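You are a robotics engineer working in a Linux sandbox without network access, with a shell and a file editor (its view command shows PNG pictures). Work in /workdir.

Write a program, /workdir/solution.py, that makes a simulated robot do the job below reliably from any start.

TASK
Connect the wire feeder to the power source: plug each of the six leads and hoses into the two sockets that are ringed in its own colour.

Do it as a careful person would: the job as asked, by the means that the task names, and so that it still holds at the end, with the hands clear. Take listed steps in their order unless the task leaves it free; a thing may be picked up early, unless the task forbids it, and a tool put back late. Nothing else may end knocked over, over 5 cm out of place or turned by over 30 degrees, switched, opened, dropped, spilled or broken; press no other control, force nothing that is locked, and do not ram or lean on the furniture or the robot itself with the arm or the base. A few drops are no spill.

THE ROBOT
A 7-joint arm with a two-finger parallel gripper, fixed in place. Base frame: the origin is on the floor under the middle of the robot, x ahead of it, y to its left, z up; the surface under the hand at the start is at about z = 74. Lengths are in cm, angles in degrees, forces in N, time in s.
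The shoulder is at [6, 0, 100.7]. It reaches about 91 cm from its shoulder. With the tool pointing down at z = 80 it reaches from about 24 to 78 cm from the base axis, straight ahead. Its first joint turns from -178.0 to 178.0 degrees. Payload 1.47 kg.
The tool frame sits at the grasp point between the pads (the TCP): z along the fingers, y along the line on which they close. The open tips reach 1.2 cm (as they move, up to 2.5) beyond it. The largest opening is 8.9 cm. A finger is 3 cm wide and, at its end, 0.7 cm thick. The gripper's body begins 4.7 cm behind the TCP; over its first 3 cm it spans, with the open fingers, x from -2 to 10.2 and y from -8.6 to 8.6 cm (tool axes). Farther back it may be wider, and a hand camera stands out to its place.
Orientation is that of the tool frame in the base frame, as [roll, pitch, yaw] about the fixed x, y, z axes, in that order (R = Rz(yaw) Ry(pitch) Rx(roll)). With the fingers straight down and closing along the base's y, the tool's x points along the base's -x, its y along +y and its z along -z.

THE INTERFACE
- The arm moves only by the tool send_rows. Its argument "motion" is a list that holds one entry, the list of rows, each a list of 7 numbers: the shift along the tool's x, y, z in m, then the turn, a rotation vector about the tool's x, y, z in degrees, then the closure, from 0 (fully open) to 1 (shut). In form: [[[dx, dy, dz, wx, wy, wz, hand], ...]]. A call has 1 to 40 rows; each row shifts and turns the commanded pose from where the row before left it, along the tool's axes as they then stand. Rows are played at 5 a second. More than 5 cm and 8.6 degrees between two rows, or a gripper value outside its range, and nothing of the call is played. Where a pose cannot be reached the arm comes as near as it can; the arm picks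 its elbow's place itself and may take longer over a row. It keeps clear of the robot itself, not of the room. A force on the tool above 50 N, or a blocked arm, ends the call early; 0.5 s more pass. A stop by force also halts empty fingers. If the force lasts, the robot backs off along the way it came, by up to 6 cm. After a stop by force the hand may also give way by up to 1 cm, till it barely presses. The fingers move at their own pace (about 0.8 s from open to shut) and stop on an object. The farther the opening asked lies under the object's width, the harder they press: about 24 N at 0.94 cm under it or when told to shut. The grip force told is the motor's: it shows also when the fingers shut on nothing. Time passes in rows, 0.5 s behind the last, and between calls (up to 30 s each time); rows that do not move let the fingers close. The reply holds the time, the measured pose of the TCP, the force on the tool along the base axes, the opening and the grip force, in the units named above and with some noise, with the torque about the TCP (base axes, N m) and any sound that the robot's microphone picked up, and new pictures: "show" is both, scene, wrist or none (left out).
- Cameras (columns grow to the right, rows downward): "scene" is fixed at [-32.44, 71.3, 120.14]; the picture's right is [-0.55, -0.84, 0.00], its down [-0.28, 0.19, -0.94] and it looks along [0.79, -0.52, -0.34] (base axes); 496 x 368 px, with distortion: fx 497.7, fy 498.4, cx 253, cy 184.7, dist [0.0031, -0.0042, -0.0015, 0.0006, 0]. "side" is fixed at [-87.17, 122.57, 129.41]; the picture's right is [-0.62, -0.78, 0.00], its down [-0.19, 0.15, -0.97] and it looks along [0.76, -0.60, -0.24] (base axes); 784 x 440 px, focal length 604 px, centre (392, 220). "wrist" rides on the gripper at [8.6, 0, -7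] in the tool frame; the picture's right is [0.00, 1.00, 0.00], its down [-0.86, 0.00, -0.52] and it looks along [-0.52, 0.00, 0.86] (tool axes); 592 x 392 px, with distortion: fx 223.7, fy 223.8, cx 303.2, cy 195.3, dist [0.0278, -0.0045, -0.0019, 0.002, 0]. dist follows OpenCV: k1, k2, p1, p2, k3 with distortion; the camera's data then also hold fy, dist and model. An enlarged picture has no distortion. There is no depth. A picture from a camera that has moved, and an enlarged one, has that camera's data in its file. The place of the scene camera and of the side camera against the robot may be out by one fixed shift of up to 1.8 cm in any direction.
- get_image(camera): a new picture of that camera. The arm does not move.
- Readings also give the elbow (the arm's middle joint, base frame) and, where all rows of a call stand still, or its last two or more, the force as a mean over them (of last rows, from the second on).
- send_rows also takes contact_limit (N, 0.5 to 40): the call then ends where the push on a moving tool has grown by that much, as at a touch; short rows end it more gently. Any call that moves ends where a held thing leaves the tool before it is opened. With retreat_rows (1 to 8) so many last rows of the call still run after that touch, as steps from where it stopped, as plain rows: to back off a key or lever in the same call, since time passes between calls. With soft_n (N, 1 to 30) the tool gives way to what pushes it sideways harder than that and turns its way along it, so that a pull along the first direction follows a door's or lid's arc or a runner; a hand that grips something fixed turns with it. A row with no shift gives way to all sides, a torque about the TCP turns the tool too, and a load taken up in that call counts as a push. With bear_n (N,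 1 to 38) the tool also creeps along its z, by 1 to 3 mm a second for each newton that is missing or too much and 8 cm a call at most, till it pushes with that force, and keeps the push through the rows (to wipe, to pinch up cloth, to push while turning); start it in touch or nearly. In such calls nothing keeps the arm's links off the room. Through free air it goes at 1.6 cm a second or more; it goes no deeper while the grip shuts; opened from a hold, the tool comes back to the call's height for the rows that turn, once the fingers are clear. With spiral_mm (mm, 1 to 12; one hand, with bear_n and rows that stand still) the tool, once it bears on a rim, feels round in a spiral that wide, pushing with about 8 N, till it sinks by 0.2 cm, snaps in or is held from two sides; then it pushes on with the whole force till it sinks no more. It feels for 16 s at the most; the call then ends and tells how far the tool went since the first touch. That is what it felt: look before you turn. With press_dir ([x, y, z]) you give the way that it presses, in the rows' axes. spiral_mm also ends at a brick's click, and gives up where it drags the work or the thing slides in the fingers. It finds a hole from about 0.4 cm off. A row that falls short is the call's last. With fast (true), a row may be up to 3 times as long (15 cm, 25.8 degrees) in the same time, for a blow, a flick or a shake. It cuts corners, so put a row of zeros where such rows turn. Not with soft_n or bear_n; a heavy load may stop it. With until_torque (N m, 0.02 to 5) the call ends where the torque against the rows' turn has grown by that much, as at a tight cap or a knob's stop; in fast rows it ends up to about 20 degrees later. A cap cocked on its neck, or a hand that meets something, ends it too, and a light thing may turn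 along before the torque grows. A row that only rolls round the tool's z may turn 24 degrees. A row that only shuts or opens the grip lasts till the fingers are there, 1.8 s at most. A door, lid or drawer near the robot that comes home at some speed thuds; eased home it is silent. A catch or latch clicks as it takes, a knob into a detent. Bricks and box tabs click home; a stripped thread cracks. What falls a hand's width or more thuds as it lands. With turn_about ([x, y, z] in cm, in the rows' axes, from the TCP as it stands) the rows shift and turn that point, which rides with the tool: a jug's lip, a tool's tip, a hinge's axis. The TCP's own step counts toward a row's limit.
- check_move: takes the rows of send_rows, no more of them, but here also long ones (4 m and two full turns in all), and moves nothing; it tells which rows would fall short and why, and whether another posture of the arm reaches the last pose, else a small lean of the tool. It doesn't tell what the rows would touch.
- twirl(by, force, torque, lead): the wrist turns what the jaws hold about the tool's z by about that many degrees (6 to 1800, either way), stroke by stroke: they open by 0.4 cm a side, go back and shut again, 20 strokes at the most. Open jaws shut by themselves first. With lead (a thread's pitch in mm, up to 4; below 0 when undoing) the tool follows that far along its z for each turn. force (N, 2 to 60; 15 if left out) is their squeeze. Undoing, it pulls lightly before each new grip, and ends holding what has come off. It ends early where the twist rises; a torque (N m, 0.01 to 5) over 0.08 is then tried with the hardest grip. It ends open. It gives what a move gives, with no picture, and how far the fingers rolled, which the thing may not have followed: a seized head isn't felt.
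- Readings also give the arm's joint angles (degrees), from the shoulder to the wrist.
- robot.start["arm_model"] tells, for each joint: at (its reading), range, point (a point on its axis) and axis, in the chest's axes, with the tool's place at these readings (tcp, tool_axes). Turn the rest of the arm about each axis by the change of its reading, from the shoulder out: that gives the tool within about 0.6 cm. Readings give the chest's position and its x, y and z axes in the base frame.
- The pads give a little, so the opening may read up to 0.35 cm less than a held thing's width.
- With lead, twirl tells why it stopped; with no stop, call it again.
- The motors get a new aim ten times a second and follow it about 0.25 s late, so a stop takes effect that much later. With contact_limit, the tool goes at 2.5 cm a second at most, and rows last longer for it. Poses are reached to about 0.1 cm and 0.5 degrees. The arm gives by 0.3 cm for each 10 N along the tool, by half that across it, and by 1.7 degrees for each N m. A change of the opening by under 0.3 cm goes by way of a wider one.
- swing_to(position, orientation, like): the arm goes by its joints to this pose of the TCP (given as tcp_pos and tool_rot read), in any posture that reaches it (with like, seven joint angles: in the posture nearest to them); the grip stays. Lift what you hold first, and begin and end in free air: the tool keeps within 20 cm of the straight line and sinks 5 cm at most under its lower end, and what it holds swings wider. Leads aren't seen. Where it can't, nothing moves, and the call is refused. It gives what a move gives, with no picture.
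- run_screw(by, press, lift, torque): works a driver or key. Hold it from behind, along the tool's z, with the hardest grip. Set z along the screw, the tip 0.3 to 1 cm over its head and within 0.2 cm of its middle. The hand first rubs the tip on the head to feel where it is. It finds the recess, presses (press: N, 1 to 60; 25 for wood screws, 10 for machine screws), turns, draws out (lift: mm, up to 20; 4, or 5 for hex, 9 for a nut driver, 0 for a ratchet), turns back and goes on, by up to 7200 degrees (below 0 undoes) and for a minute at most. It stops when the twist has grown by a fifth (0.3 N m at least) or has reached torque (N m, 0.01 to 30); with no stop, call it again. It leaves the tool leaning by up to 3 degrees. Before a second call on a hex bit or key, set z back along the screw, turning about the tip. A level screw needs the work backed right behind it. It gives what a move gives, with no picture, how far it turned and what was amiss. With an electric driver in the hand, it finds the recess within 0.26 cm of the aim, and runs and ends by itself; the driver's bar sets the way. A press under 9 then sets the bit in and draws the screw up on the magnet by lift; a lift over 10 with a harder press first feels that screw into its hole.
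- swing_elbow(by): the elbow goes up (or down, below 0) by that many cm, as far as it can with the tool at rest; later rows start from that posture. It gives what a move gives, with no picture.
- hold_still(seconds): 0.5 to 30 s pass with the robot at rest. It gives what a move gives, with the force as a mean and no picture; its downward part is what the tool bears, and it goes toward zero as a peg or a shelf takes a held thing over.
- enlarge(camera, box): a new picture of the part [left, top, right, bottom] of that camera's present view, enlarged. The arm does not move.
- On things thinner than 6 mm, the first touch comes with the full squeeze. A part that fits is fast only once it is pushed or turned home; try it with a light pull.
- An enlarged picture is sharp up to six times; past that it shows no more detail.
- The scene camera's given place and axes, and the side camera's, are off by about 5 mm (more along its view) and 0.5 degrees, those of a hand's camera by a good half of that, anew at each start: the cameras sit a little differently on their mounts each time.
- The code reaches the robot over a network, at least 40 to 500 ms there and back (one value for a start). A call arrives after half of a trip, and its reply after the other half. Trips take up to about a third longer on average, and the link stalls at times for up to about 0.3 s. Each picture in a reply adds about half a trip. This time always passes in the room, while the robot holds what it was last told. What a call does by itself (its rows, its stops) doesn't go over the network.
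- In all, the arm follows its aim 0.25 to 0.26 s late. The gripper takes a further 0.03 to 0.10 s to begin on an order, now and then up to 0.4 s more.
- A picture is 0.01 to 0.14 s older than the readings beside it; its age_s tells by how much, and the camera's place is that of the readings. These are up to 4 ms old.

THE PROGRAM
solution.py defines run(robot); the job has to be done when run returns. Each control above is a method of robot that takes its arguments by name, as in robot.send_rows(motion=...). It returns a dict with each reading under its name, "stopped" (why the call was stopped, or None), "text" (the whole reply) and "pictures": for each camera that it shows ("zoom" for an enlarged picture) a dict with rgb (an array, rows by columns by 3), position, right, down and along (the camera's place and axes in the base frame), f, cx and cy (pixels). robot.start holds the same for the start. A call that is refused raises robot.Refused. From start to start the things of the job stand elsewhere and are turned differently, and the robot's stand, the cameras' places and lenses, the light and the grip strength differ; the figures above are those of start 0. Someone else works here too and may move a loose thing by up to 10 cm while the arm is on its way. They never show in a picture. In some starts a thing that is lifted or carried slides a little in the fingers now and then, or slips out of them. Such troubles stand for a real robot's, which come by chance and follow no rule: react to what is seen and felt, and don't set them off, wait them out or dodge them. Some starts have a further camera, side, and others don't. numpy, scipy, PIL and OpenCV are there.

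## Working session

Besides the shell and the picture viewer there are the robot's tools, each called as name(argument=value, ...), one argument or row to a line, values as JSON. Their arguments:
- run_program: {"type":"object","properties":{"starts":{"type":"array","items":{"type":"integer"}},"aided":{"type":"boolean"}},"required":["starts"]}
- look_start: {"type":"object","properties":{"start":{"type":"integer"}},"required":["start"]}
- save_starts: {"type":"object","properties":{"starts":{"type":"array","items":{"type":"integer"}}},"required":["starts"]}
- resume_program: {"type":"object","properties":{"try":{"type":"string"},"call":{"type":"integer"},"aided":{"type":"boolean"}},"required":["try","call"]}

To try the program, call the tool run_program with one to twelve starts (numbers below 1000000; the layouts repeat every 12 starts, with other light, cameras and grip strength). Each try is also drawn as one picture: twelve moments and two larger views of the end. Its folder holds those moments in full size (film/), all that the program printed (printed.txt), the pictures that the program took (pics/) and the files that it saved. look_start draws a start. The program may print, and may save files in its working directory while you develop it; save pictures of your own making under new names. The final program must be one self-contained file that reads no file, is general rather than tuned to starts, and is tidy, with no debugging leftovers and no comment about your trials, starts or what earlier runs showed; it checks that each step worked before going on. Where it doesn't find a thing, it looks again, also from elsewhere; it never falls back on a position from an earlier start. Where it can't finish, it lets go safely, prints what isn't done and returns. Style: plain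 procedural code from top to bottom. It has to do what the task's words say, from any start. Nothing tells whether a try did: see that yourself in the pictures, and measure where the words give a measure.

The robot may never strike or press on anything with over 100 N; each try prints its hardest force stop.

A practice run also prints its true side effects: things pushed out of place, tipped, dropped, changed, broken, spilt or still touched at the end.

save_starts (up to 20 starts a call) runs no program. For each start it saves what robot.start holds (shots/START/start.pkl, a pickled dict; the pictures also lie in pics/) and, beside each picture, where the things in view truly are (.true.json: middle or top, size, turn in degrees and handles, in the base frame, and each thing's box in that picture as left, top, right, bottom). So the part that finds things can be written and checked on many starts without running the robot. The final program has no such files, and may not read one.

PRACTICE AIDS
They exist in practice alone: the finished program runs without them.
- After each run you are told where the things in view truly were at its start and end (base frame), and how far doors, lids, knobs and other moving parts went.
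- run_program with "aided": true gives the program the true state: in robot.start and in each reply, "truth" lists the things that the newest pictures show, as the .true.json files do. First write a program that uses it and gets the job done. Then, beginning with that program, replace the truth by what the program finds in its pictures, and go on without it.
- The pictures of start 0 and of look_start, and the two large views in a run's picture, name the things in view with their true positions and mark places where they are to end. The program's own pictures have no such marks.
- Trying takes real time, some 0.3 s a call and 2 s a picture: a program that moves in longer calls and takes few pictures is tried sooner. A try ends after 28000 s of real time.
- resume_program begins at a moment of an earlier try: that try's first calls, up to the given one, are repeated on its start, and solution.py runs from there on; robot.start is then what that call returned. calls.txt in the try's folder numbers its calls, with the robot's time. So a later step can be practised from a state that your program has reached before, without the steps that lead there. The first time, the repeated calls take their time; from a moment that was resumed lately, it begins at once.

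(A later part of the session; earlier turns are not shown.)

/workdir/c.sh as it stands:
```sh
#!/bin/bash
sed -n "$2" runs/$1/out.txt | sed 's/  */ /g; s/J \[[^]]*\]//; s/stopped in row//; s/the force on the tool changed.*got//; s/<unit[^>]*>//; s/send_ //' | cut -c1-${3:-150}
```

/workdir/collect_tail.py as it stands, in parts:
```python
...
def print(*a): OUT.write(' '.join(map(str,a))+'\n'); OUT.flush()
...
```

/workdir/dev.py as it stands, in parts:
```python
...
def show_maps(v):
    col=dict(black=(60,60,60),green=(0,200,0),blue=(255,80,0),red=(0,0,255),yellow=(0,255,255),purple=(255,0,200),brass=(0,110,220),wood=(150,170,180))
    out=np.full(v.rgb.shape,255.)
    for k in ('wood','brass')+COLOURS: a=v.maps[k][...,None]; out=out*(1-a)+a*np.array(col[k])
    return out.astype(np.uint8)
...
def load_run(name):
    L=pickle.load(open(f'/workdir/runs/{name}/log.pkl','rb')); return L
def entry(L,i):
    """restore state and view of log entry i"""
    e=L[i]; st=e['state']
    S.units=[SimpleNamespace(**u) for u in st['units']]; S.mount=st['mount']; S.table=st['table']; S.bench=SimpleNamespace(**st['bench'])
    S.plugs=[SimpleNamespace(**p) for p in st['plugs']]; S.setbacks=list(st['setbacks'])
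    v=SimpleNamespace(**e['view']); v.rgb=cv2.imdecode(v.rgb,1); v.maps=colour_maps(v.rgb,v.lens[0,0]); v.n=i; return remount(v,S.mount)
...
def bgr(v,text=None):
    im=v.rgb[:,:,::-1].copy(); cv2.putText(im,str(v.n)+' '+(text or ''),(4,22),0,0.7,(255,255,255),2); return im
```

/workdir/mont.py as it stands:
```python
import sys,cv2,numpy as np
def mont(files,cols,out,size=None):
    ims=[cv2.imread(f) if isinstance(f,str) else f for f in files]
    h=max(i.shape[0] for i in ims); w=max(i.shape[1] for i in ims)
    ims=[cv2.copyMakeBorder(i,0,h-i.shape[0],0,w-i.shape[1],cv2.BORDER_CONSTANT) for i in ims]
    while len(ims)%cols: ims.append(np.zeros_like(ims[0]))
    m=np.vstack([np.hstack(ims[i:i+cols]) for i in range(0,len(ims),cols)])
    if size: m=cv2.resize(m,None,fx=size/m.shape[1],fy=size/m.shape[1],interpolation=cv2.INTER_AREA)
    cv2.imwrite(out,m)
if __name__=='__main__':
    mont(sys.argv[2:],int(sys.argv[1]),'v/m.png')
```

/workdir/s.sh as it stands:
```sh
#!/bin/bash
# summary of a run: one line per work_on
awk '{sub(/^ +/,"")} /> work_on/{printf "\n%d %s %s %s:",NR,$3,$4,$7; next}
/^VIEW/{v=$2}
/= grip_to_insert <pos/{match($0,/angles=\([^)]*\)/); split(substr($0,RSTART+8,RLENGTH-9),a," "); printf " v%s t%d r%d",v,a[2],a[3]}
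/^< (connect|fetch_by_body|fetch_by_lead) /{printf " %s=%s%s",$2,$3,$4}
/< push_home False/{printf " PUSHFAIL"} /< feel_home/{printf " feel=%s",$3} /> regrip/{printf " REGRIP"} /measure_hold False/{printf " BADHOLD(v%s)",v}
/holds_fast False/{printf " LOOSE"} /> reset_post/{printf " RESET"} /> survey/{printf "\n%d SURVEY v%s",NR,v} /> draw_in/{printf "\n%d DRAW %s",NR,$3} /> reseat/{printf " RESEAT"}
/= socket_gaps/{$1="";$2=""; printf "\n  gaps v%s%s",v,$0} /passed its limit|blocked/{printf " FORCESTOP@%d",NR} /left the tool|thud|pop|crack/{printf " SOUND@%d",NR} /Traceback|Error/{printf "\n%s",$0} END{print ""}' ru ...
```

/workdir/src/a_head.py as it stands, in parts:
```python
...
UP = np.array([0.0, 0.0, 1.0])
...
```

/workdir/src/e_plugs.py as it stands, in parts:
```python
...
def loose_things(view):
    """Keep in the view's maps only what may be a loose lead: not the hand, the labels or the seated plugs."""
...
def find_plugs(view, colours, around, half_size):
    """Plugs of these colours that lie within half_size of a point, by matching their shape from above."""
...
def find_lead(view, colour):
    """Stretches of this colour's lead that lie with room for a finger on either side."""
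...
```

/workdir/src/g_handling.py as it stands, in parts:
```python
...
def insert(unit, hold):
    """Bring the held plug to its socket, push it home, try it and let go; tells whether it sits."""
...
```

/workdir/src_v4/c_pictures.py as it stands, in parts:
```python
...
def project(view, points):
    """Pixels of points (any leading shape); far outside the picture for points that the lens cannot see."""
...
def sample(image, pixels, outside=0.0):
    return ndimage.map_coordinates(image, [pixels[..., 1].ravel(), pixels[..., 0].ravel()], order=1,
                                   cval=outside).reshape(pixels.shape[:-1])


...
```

```bash
cd /workdir; ./s.sh 020_start49 | cut -c1-220; grep -n "draw_in\|> survey\|> check_sock" runs/020_start49/out.txt | cut -c1-100 | head -40
```

```text
 RESET 
40 green [29.67,69.12,83.72] s0.91: RESET connect=noroom fetch_by_body=missed 
71 purple [63.41,21.26,74.92] s0.94: connect=noroom fetch_by_body=moved 
102 green [29.75,68.55,83.72] s0.96: connect=noroom fetch_by_lead=moved 
135 yellow [24.24,50.75,74.92] s0.73: v16 t20 r0 PUSHFAIL feel=True OK pur 
222 red [58.64,12.21,74.92] s1.00: v23 t20 r0 OK v24 t20 r0 yel pur red 
371 black [21.99,47.11,74.92] s0.94: connect=noroom fetch_by_body=noroom fetch_by_lead=noroom gre blu 
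467 blue [18.55,46.01,74.92] s0.67: connect=noroom fetch_by_body=noroom fetch_by_lead=moved blu 
540 black [48.44,44.22,83.72] s0.71: 
549 SURVEY v50 
567 SURVEY v54 RESET 
590 SURVEY v58 
608 SURVEY v62 
626 DRAW green 
644 SURVEY v67 RESET 
667 SURVEY v71 
685 SURVEY v75 
703 SURVEY v79 
721 DRAW black 
733 SURVEY v84 RESET 
756 DRAW black 
768 SURVEY v89 RESET 
791 DRAW black 
803 SURVEY v94 RESET 
826 DRAW black 
838 SURVEY v99 RESET 
861 DRAW black 
873 SURVEY v104 RESET 
896 DRAW black 
908 green [46.14,24.72,74.92] s0.73: RESET v111 t20 r0 connect=putback gre bla 
  gaps v119  blu:0.05 gre:0.10 bla:None pur:0.05 yel:0.20 red:0.10 
  gaps v121  red:0.05 bla:0.05 gre:0.20 yel:0.05 blu:0.05 pur:0.05 
  gaps v123  blu:0.10 gre:0.10 bla:None pur:0.05 yel:0.25 red:0.10 
  gaps v125  red:0.10 bla:0.05 gre:0.20 yel:0.05 blu:0.05 pur:0.05 
  gaps v127  blu:0.05 gre:0.10 bla:None pur:0.05 yel:0.25 red:0.10 
  gaps v129  red:0.05 bla:-0.00 gre:0.20 yel:0.05 blu:0.05 pur:0.05 
549:> survey -20.00
567:> survey -12.00
590:> survey -16.00
608:> survey -20.00
626:> draw_in green (view63 view64 view65 view66)
644:> survey -12.00
667:> survey -16.00
685:> survey -20.00
703:> survey -12.00
721:> draw_in black (view80 view81 view82 view83)
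733:> survey -16.00
756:> draw_in black (view85 view86 view87 view88)
768:> survey -20.00
791:> draw_in black (view90 view91 view92 view93)
803:> survey -12.00
826:> draw_in black (view95 view96 view97 view98)
838:> survey -16.00
861:> draw_in black (view100 view101 view102 view103)
873:> survey -20.00
896:> draw_in black (view105 view106 view107 view108)
1019:> check_sockets
1030:> check_sockets
1041:> check_sockets
```

View /workdir/runs/020_start49/film.png

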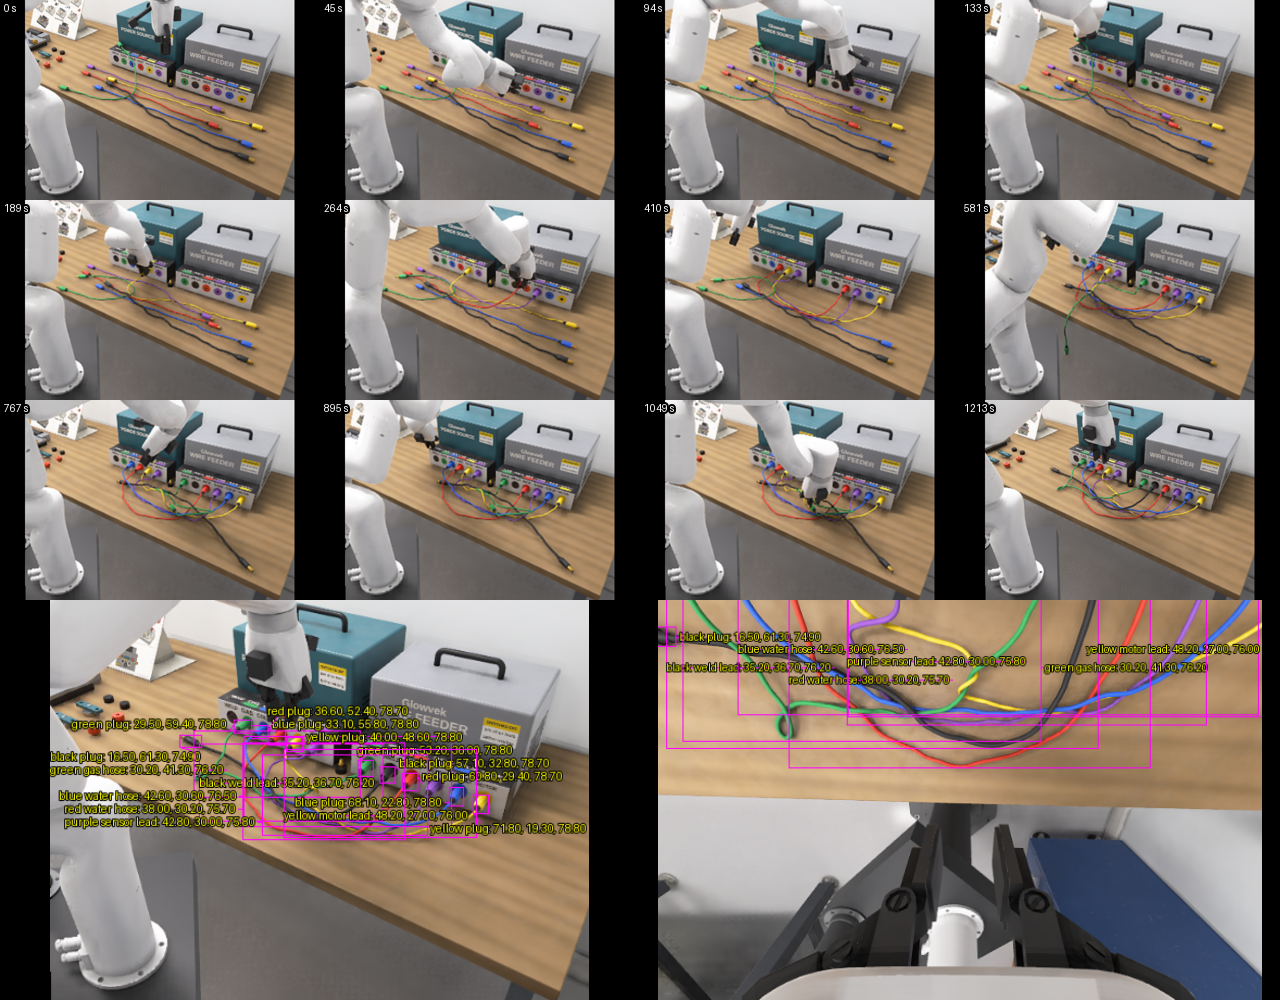

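```bash
cd /workdir && cat vv.py; grep -n "^ *plugs\|> work_on" runs/020_start49/out.txt | sed -n '5,200p' | awk 'NR<45' | cut -c1-230 | sed 's/  */ /g' | awk '/work_on/{print;getline;print}' | head -40
```

```text
from dev import *
L=load_run(sys.argv[1]); ims=[bgr(entry(L,int(i))) for i in sys.argv[2:]]
mont(ims,min(3,len(ims)) if len(ims)!=4 else 2,'v/m.png')
40:> work_on <green [29.67,69.12,83.72] h108 p0 s0.91>
49: plugs gre[3,48]0.81 gre[30,69]0.73 pur[14,65]0.73 bla[63,-4]1.00 red[12,59]0.66 pur[63,21]0.94 red[58,12]0.93 yel[74,8]0.90 blu[66,1]0.88 yel[24,51]0.83 blu[17,46]0.69 bla[22,48]0.66
71:> work_on <purple [63.41,21.26,74.92] h-48 p0 s0.94>
76: plugs red[59,12]0.98 pur[63,21]0.98 bla[63,-4]1.00 gre[30,69]0.96 yel[74,8]0.90 blu[66,1]0.88 yel[24,51]0.83 gre[3,48]0.81 pur[14,65]0.73 blu[17,46]0.69 bla[22,48]0.66 red[12,59]0.66
102:> work_on <green [29.75,68.55,83.72] h105 p0 s0.96>
107: plugs gre[3,49]0.77 pur[14,65]0.75 yel[24,51]0.73 bla[63,-4]1.00 pur[57,18]1.00 gre[29,69]0.69 red[59,12]0.98 yel[74,8]0.90 blu[66,1]0.88 blu[17,46]0.69 bla[22,48]0.66 red[12,59]0.64
135:> work_on <yellow [24.24,50.75,74.92] h132 p0 s0.73>
140: plugs gre[8,49]0.85 blu[18,46]0.72 bla[63,-4]1.00 pur[57,18]1.00 red[59,12]0.98 yel[74,8]0.90 blu[66,1]0.88 gre[3,49]0.77 pur[14,65]0.75 red[12,59]0.64 yel[24,51]0.63 bla[22,48]0.61
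184:> work_on <purple [57.34,18.17,74.92] h-42 p0 s1.00>
189: plugs red[59,12]1.00 pur[58,17]1.00 bla[63,-4]1.00 yel[74,8]0.90 blu[66,1]0.88 gre[8,49]0.85 gre[3,49]0.77 pur[14,65]0.75 blu[18,46]0.72 red[12,59]0.64 bla[22,48]0.61
222:> work_on <red [58.64,12.21,74.92] h-48 p0 s1.00>
227: plugs red[59,12]0.99 yel[72,10]0.96 bla[63,-4]1.00 blu[66,1]0.88 gre[8,49]0.85 gre[3,49]0.77 pur[14,65]0.75 blu[18,46]0.72 red[12,59]0.64 bla[22,48]0.61
260:> work_on <yellow [72.31,9.72,74.92] h-36 p0 s0.96>
265: plugs bla[62,-5]1.00 blu[66,1]0.97 yel[72,10]0.96 gre[8,49]0.85 gre[3,49]0.77 pur[14,65]0.75 blu[18,46]0.72 red[12,59]0.64 bla[22,48]0.61
297:> work_on <purple [14.49,65.25,74.92] h132 p0 s0.75>
302: plugs bla[22,47]0.94 blu[18,46]0.87 gre[2,48]0.78 pur[19,61]0.73 gre[10,57]0.71 bla[62,-5]1.00 red[13,59]0.70 blu[66,1]0.97
334:> work_on <red [13.24,58.61,74.92] h132 p0 s0.70>
339: plugs red[13,59]0.79 gre[11,56]0.75 gre[2,48]0.72 bla[62,-5]1.00 blu[66,1]0.97 bla[22,47]0.94 blu[18,46]0.87
371:> work_on <black [21.99,47.11,74.92] h120 p0 s0.94>
376: plugs gre[8,54]0.81 gre[2,48]0.79 bla[20,47]0.77 blu[18,46]0.74 bla[62,-5]1.00 blu[66,1]0.97
393:> work_on <green [8.23,53.73,74.92] h168 p0 s0.81>
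398: plugs gre[3,48]0.86 gre[8,54]0.77 bla[21,46]0.72 bla[62,-5]1.00 blu[19,46]0.67 blu[66,1]0.97
430:> work_on <blue [66.4,0.83,74.92] h-48 p0 s0.97>
435: plugs bla[62,-5]1.00 blu[66,1]0.98 gre[3,48]0.86 bla[21,46]0.72 blu[19,46]0.67
467:> work_on <blue [18.55,46.01,74.92] h132 p0 s0.67>
472: plugs gre[2,47]0.75 blu[19,45]0.73 bla[21,47]0.72 bla[62,-5]1.00
502:> work_on <blue [18.48,41.72,74.92] h127 p0 s0.87>
507: plugs blu[18,41]0.74 bla[48,44]0.71 bla[62,-5]1.00 gre[2,47]0.75
540:> work_on <black [48.44,44.22,83.72] h-48 p0 s0.71>
545: plugs bla[62,-5]1.00 gre[2,47]0.75 bla[49,45]0.47
```

```bash
cd /workdir && python3 vv.py 020_start49 13 35 39 41 45 51 81 119 
```

```text
(no output)
```

View /workdir/v/m.png

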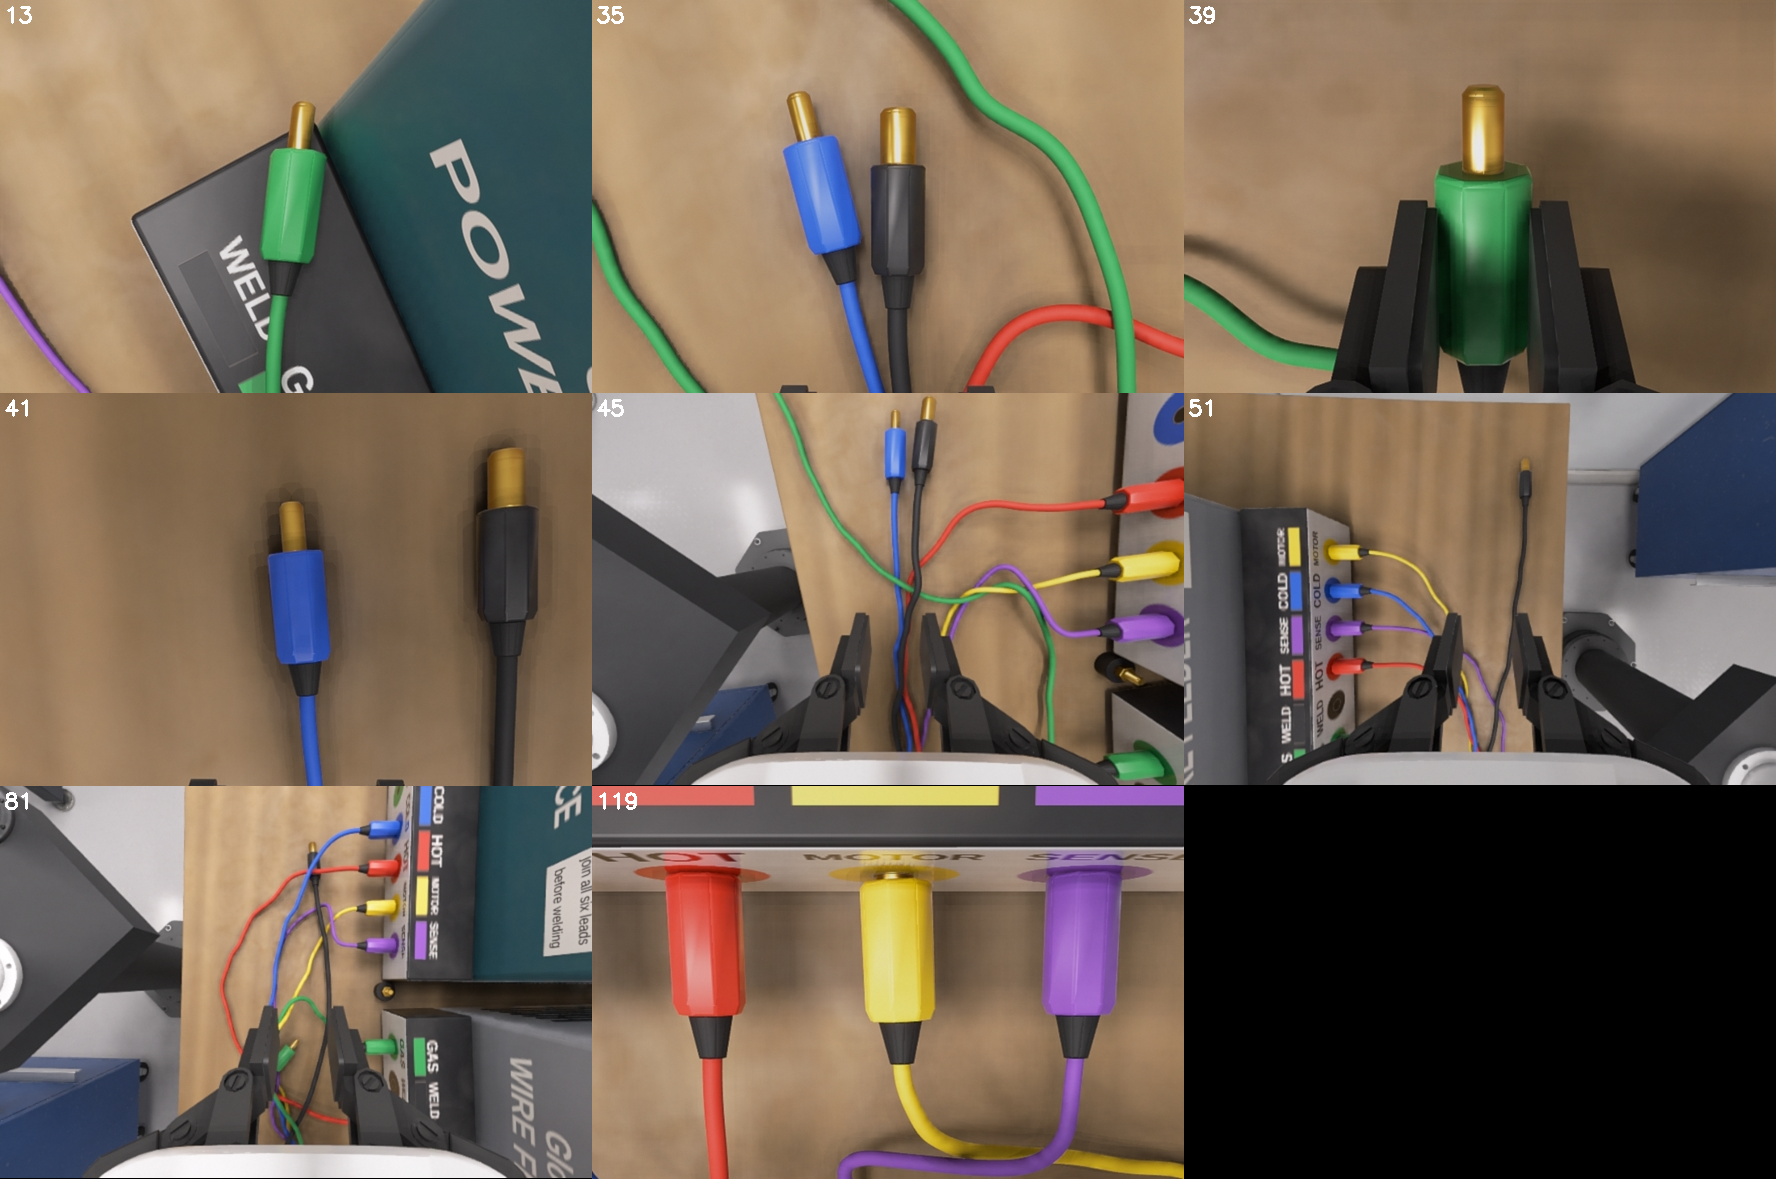

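```bash
cd /workdir && cat > tt.py <<'EOF'
from dev import *
L=load_run(sys.argv[1]); c=sys.argv[2]; last=None
for i,e in enumerate(L):
    T=[np.round(t['centre'],0).astype(int).tolist() for t in (e['truth'] or []) if t['name']==c+' plug']
    if T and T!=last: print(i,'c%d'%e['call'],str(T).replace(' ',''),end=' | ')
    last=T or last
print()
EOF
python3 tt.py 020_start49 green; python3 tt.py 020_start49 black; ./c.sh 020_start49 '908,950p' 150
```

```text
0 c2 [[3,48,75],[30,69,84]] | 10 c31 [[3,48,75],[29,70,84]] | 15 c59 [[2,48,75],[8,49,75]] | 17 c68 [[2,48,75],[10,57,75]] | 18 c72 [[2,48,75],[10,56,75]] | 24 c109 [[2,48,75],[10,57,75]] | 30 c143 [[2,48,75],[10,56,75]] | 31 c151 [[2,48,75],[10,57,75]] | 33 c160 [[2,48,75],[6,53,75]] | 34 c168 [[2,48,75],[8,54,75]] | 39 c183 [[2,47,75],[50,33,79]] | 40 c191 [[2,47,75],[53,36,79]] | 46 c223 [[18,23,58],[53,36,79]] | 48 c232 [[18,24,58],[53,36,79]] | 68 c291 [[50,23,84],[53,36,79]] | 69 c293 [[46,25,75],[53,36,79]] | 112 c442 [[44,26,75],[53,36,79]] | 114 c451 [[27,56,79],[53,36,79]] | 115 c459 [[30,59,79],[53,36,79]] | 
0 c2 [[22,48,75],[63,-4,75]] | 15 c59 [[22,48,75],[62,-5,75]] | 33 c160 [[21,47,75],[62,-5,75]] | 46 c223 [[21,46,75],[63,-5,75]] | 48 c232 [[22,46,75],[63,-6,75]] | 68 c291 [[29,47,76],[62,-7,75]] | 69 c293 [[29,48,75],[62,-7,75]] | 112 c442 [[28,48,75],[62,-6,75]] | 117 c468 [[16,61,75],[54,30,79]] | 118 c476 [[16,61,75],[57,33,79]] | 
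> work_on <green [46.14,24.72,74.92] h96 p0 s0.73>
 > inspect <green [46.14,24.72,74.92] h96 p0 s0.73>
 .c422 t1034 15 [39.09,14.93,91.98] [96.0,25.0,-0.0] F [0.4,-0.8,-0.6] w 2.00  
 > reset_posture
 .c423 t1036 4 [36.98,14.06,103.99] [96.0,25.0,-1.0] F [0.5,-1.0,0.4] w 2.00  
 .c424 t1040 swing positio,orienta,like [36.96,14.06,104.0] [24.0,0.0,-0.0] F [0.3,0.0,0.2] w 2.00  
 < reset_posture True
 .c425 t1044 14 [39.14,15.08,91.92] [96.0,25.0,0.0] F [-1.0,-0.4,-0.4] w 2.00  
 .c426 t1044 1 show [39.12,15.08,91.93] [96.0,25.0,0.0] F [-0.4,-0.9,0.4] w 2.00  
 VIEW 110 call 426
 plugs bla[62,-7]1.00 gre[46,25]0.65
 .c427 t1047 4 [47.04,19.3,85.44] [96.0,20.0,-0.0] F [0.0,-0.3,0.4] w 2.00  
 VIEW 111 call 428
 = refine_plug <green [46.21,24.71,74.92] h95 p0 s0.47>
 < inspect (<green [46.21,24.71,74.92] h95 p0 s0.81> view110)
 > connect <green [46.21,24.71,74.92] h95 p0 s0.81> view110
 = hemmed_in False
 = grip_to_insert <position=[46.3,23.72,76.94] angles=(95.15 20.00 0.00) opening=2.25 depth=0.80>
 > take_hold <position=[46.3,23.72,76.94] angles=(95.15 20.00 0.00) opening=2.25 depth=0.80> (1.60 2.05)
 .c429 t1049 3 [46.32,23.68,79.94] [95.0,20.0,0.0] F [-0.5,0.7,0.7] w 2.18  
 .c430 t1051 8 contact [46.34,23.77,77.08] [95.0,20.0,0.0] F [-0.6,-0.5,2.6] w 2.18  
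 .c431 t1052 1 [46.27,23.78,77.09] [95.0,20.0,-0.0] F [-2.8,-0.1,3.4] w 1.82  
 < take_hold True
 .c432 t1056 6 contact [46.29,23.68,86.01] [95.0,20.0,-0.0] F [0.6,0.4,0.0] w 1.82  
 > insert  <colour=green middle=[0.15,0.0,2.36] lean=19.80>
 .c433 t1067 17 contact [33.93,43.25,85.78] [63.0,19.0,-0.0] F [5.4,-4.6,-1.4] w 1.82  STOP  11: 
 .c434 t1070 20 contact [31.88,41.88,85.15] [60.0,20.0,-1.0] F [5.3,-5.3,-1.4] w 1.82  STOP  6: 
 < insert False
 .c435 t1072 3 contact [31.96,41.8,87.57] [60.0,20.0,-1.0] F [6.4,-4.0,-1.3] w 1.82  
 = free_spot [48.21,25.21,74.03]
 > put_down [48.21,25.21,74.03] 95.15 19.80
 .c436 t1082 11 contact [47.97,25.59,87.42] [95.0,20.0,0.0] F [0.3,0.4,-1.3] w 1.82  
 .c437 t1086 6 contact [48.07,25.39,79.34] [95.0,20.0,0.0] F [-0.8,0.0,-0.7] w 1.82  
 .c438 t1088 6 contact [48.07,25.46,77.37] [95.0,20.0,0.0] F [-0.7,0.5,1.5] w 1.82  STOP  6: 
 .c439 t1089 1 [48.05,25.33,77.41] [95.0,20.0,0.0] F [-0.3,-0.2,2.4] w 2.88  
 .c440 t1091 6 [48.11,25.24,85.97] [95.0,20.0,0.0] F [-0.5,-0.4,-0.2] w 2.94  
 < connect put back
> work_on <green [48.21,25.21,74.92] h95 p0 s0.81>
 > inspect <green [48.21,25.21,74.92] h95 p0 s0.81>
 .c441 t1093 5 [40.98,15.66,91.86] [95.0,25.0,0.0] F [-0.6,-0.3,-0.4] w 2.94  
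 .c442 t1094 1 show [40.99,15.66,91.86] [95.0,25.0,0.0] F [-0.3,-0.1,-0.4] w 2.94  
 VIEW 112 call 442
 plugs gre[44,27]0.78 bla[62,-7]1.00
```

```bash
cd /workdir && ./c.sh 020_start49 '721,732p' 140; cat > /tmp/t.py <<'EOF'
import sys; sys.path.insert(0,'/workdir')
from dev import *
L=load_run('020_start49')
for i in list(range(47,60))+list(range(70,85)):
    v=loose_things(entry(L,i))
    T=[np.array(t['centre']) for t in L[i]['truth'] if t['name']=='black plug' and t['centre'][1]>30]
    if not T: continue
    p=T[0]
    if sample(v.maps['seen'],project(v,p[None]))[0]<.5: continue
    f=[q for q in find_plugs(v,['black'],v.place,34.) if np.linalg.norm(q.middle-p)<2.5]
    print(i,p.round(0),'d%.0f'%np.linalg.norm((v.place-p)[:2]),[round(q.score,2) for q in f],end=' | ')
EOF
python3 /tmp/t.py; echo; python3 - <<'EOF'
import re,glob,numpy as np
by={}
for f in sorted(glob.glob('/workdir/runs/01[79]*/out.txt')+glob.glob('/workdir/runs/020*/out.txt')):
    T=open(f).read().split('\n'); how={}; units=[]
    for i,l in enumerate(T):
        m=re.search(r'> insert <unit (\[.*?\]).*colour=(\w+)',l)
        if m: key=(m.group(1),m.group(2)[:3]); how[key]='push'
        if '< feel_home True' in l: how[key]='feel'
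        if '> regrip_and' in l: how[key]='regrip'
    gaps=[l for l in T if '= socket_gaps' in l][:2]
    us=sorted({k[0] for k in how},key=lambda s:-np.arctan2(eval(s)[1],eval(s)[0]-6))
    for u,l in zip(us,gaps):
        for c,g in re.findall(r'(\w+):([-\d.]+)',l):
            if (u,c) in how: by.setdefault(how[(u,c)],[]).append(float(g))
for k,v in by.items(): print(k,len(v),dict(zip(*[x.tolist() for x in np.unique(np.round(v,2),return_counts=True)])))
EOF
```

```text
> draw_in black (view80 view81 view82 view83)
 .c325 t800 16 [22.75,63.85,95.14] [50.0,20.0,-0.0] F [0.4,0.2,-0.7] w 2.86  
 .c326 t801 1 show [22.78,63.82,95.14] [50.0,20.0,-0.0] F [0.3,-0.2,-0.4] w 2.86  
 VIEW 84 call 326
 = grip_on_lead <position=[24.85,66.76,85.79] angles=(50.00 30.00 0.00) opening=1.70 depth=0.80>
 > take_hold <position=[24.85,66.76,85.79] angles=(50.00 30.00 0.00) opening=1.70 depth=0.80> (0.15 1.30)
 .c327 t803 3 [24.89,66.81,88.85] [50.0,30.0,0.0] F [-0.8,0.5,0.0] w 1.68  
 .c328 t805 8 contact [24.91,66.71,85.75] [50.0,30.0,-0.0] F [-0.9,0.2,-0.2] w 1.68  
 .c329 t806 1 [24.94,66.7,85.75] [50.0,30.0,-0.0] F [0.0,0.1,-0.2] w 0.00  
 .c330 t807 1 [24.94,66.7,85.75] [50.0,30.0,-0.0] F [-0.6,-0.8,-0.1] w 2.00  
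 .c331 t808 3 [24.91,66.75,88.3] [50.0,30.0,0.0] F [-0.8,0.9,0.7] w 2.00  
 < take_hold False
47 [21. 46. 75.] d6 [0.92] | 53 [22. 46. 75.] d21 [0.71] | 56 [22. 46. 75.] d21 [0.68] | 70 [29. 48. 75.] d17 [] | 71 [29. 48. 75.] d8 [0.26] | 73 [29. 48. 75.] d18 [] | 78 [29. 48. 75.] d20 [] | 79 [29. 48. 75.] d12 [] | 80 [29. 48. 75.] d8 [] | 81 [29. 48. 75.] d17 [] | 84 [29. 48. 75.] d21 [] | 
regrip 4 {-0.0: 1, 0.1: 2, 0.65: 1}
push 330 {-0.05: 6, -0.0: 19, 0.05: 94, 0.1: 176, 0.15: 28, 0.2: 6, 0.4: 1}
feel 24 {-0.0: 1, 0.05: 6, 0.1: 13, 0.15: 2, 0.2: 1, 0.25: 1}
```

```bash
cd /workdir && cat > /tmp/t.py <<'EOF'
import sys; sys.path.insert(0,'/workdir')
from dev import *
L=load_run('020_start49'); ims=[]; ms=[]
for i in (70,71,79,80,81):
    v=loose_things(entry(L,i)); c=project(v,np.array([29.,48,75])).astype(int)
    f=lambda im: cv2.resize(cv2.getRectSubPix(im,(80,80),tuple(map(float,c))),None,fx=3.5,fy=3.5,interpolation=cv2.INTER_CUBIC)
    ims.append(f(bgr(v))); ms.append(f(show_maps(v)))
top=np.vstack([np.hstack(ims),np.hstack(ms)])
ims=[]
for i in (80,81):
    v=loose_things(entry(L,i)); im=bgr(v)
    for s in find_lead(v,'black'): cv2.circle(im,tuple(project(v,s.middle-.5*UP).astype(int).tolist()),2,(255,0,255),-1)
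    ims.append(cv2.resize(im,(700,464)))
cv2.imwrite('v/m.png',np.vstack([top,np.hstack(ims)]))
EOF
python3 /tmp/t.py
```

```text
(no output)
```

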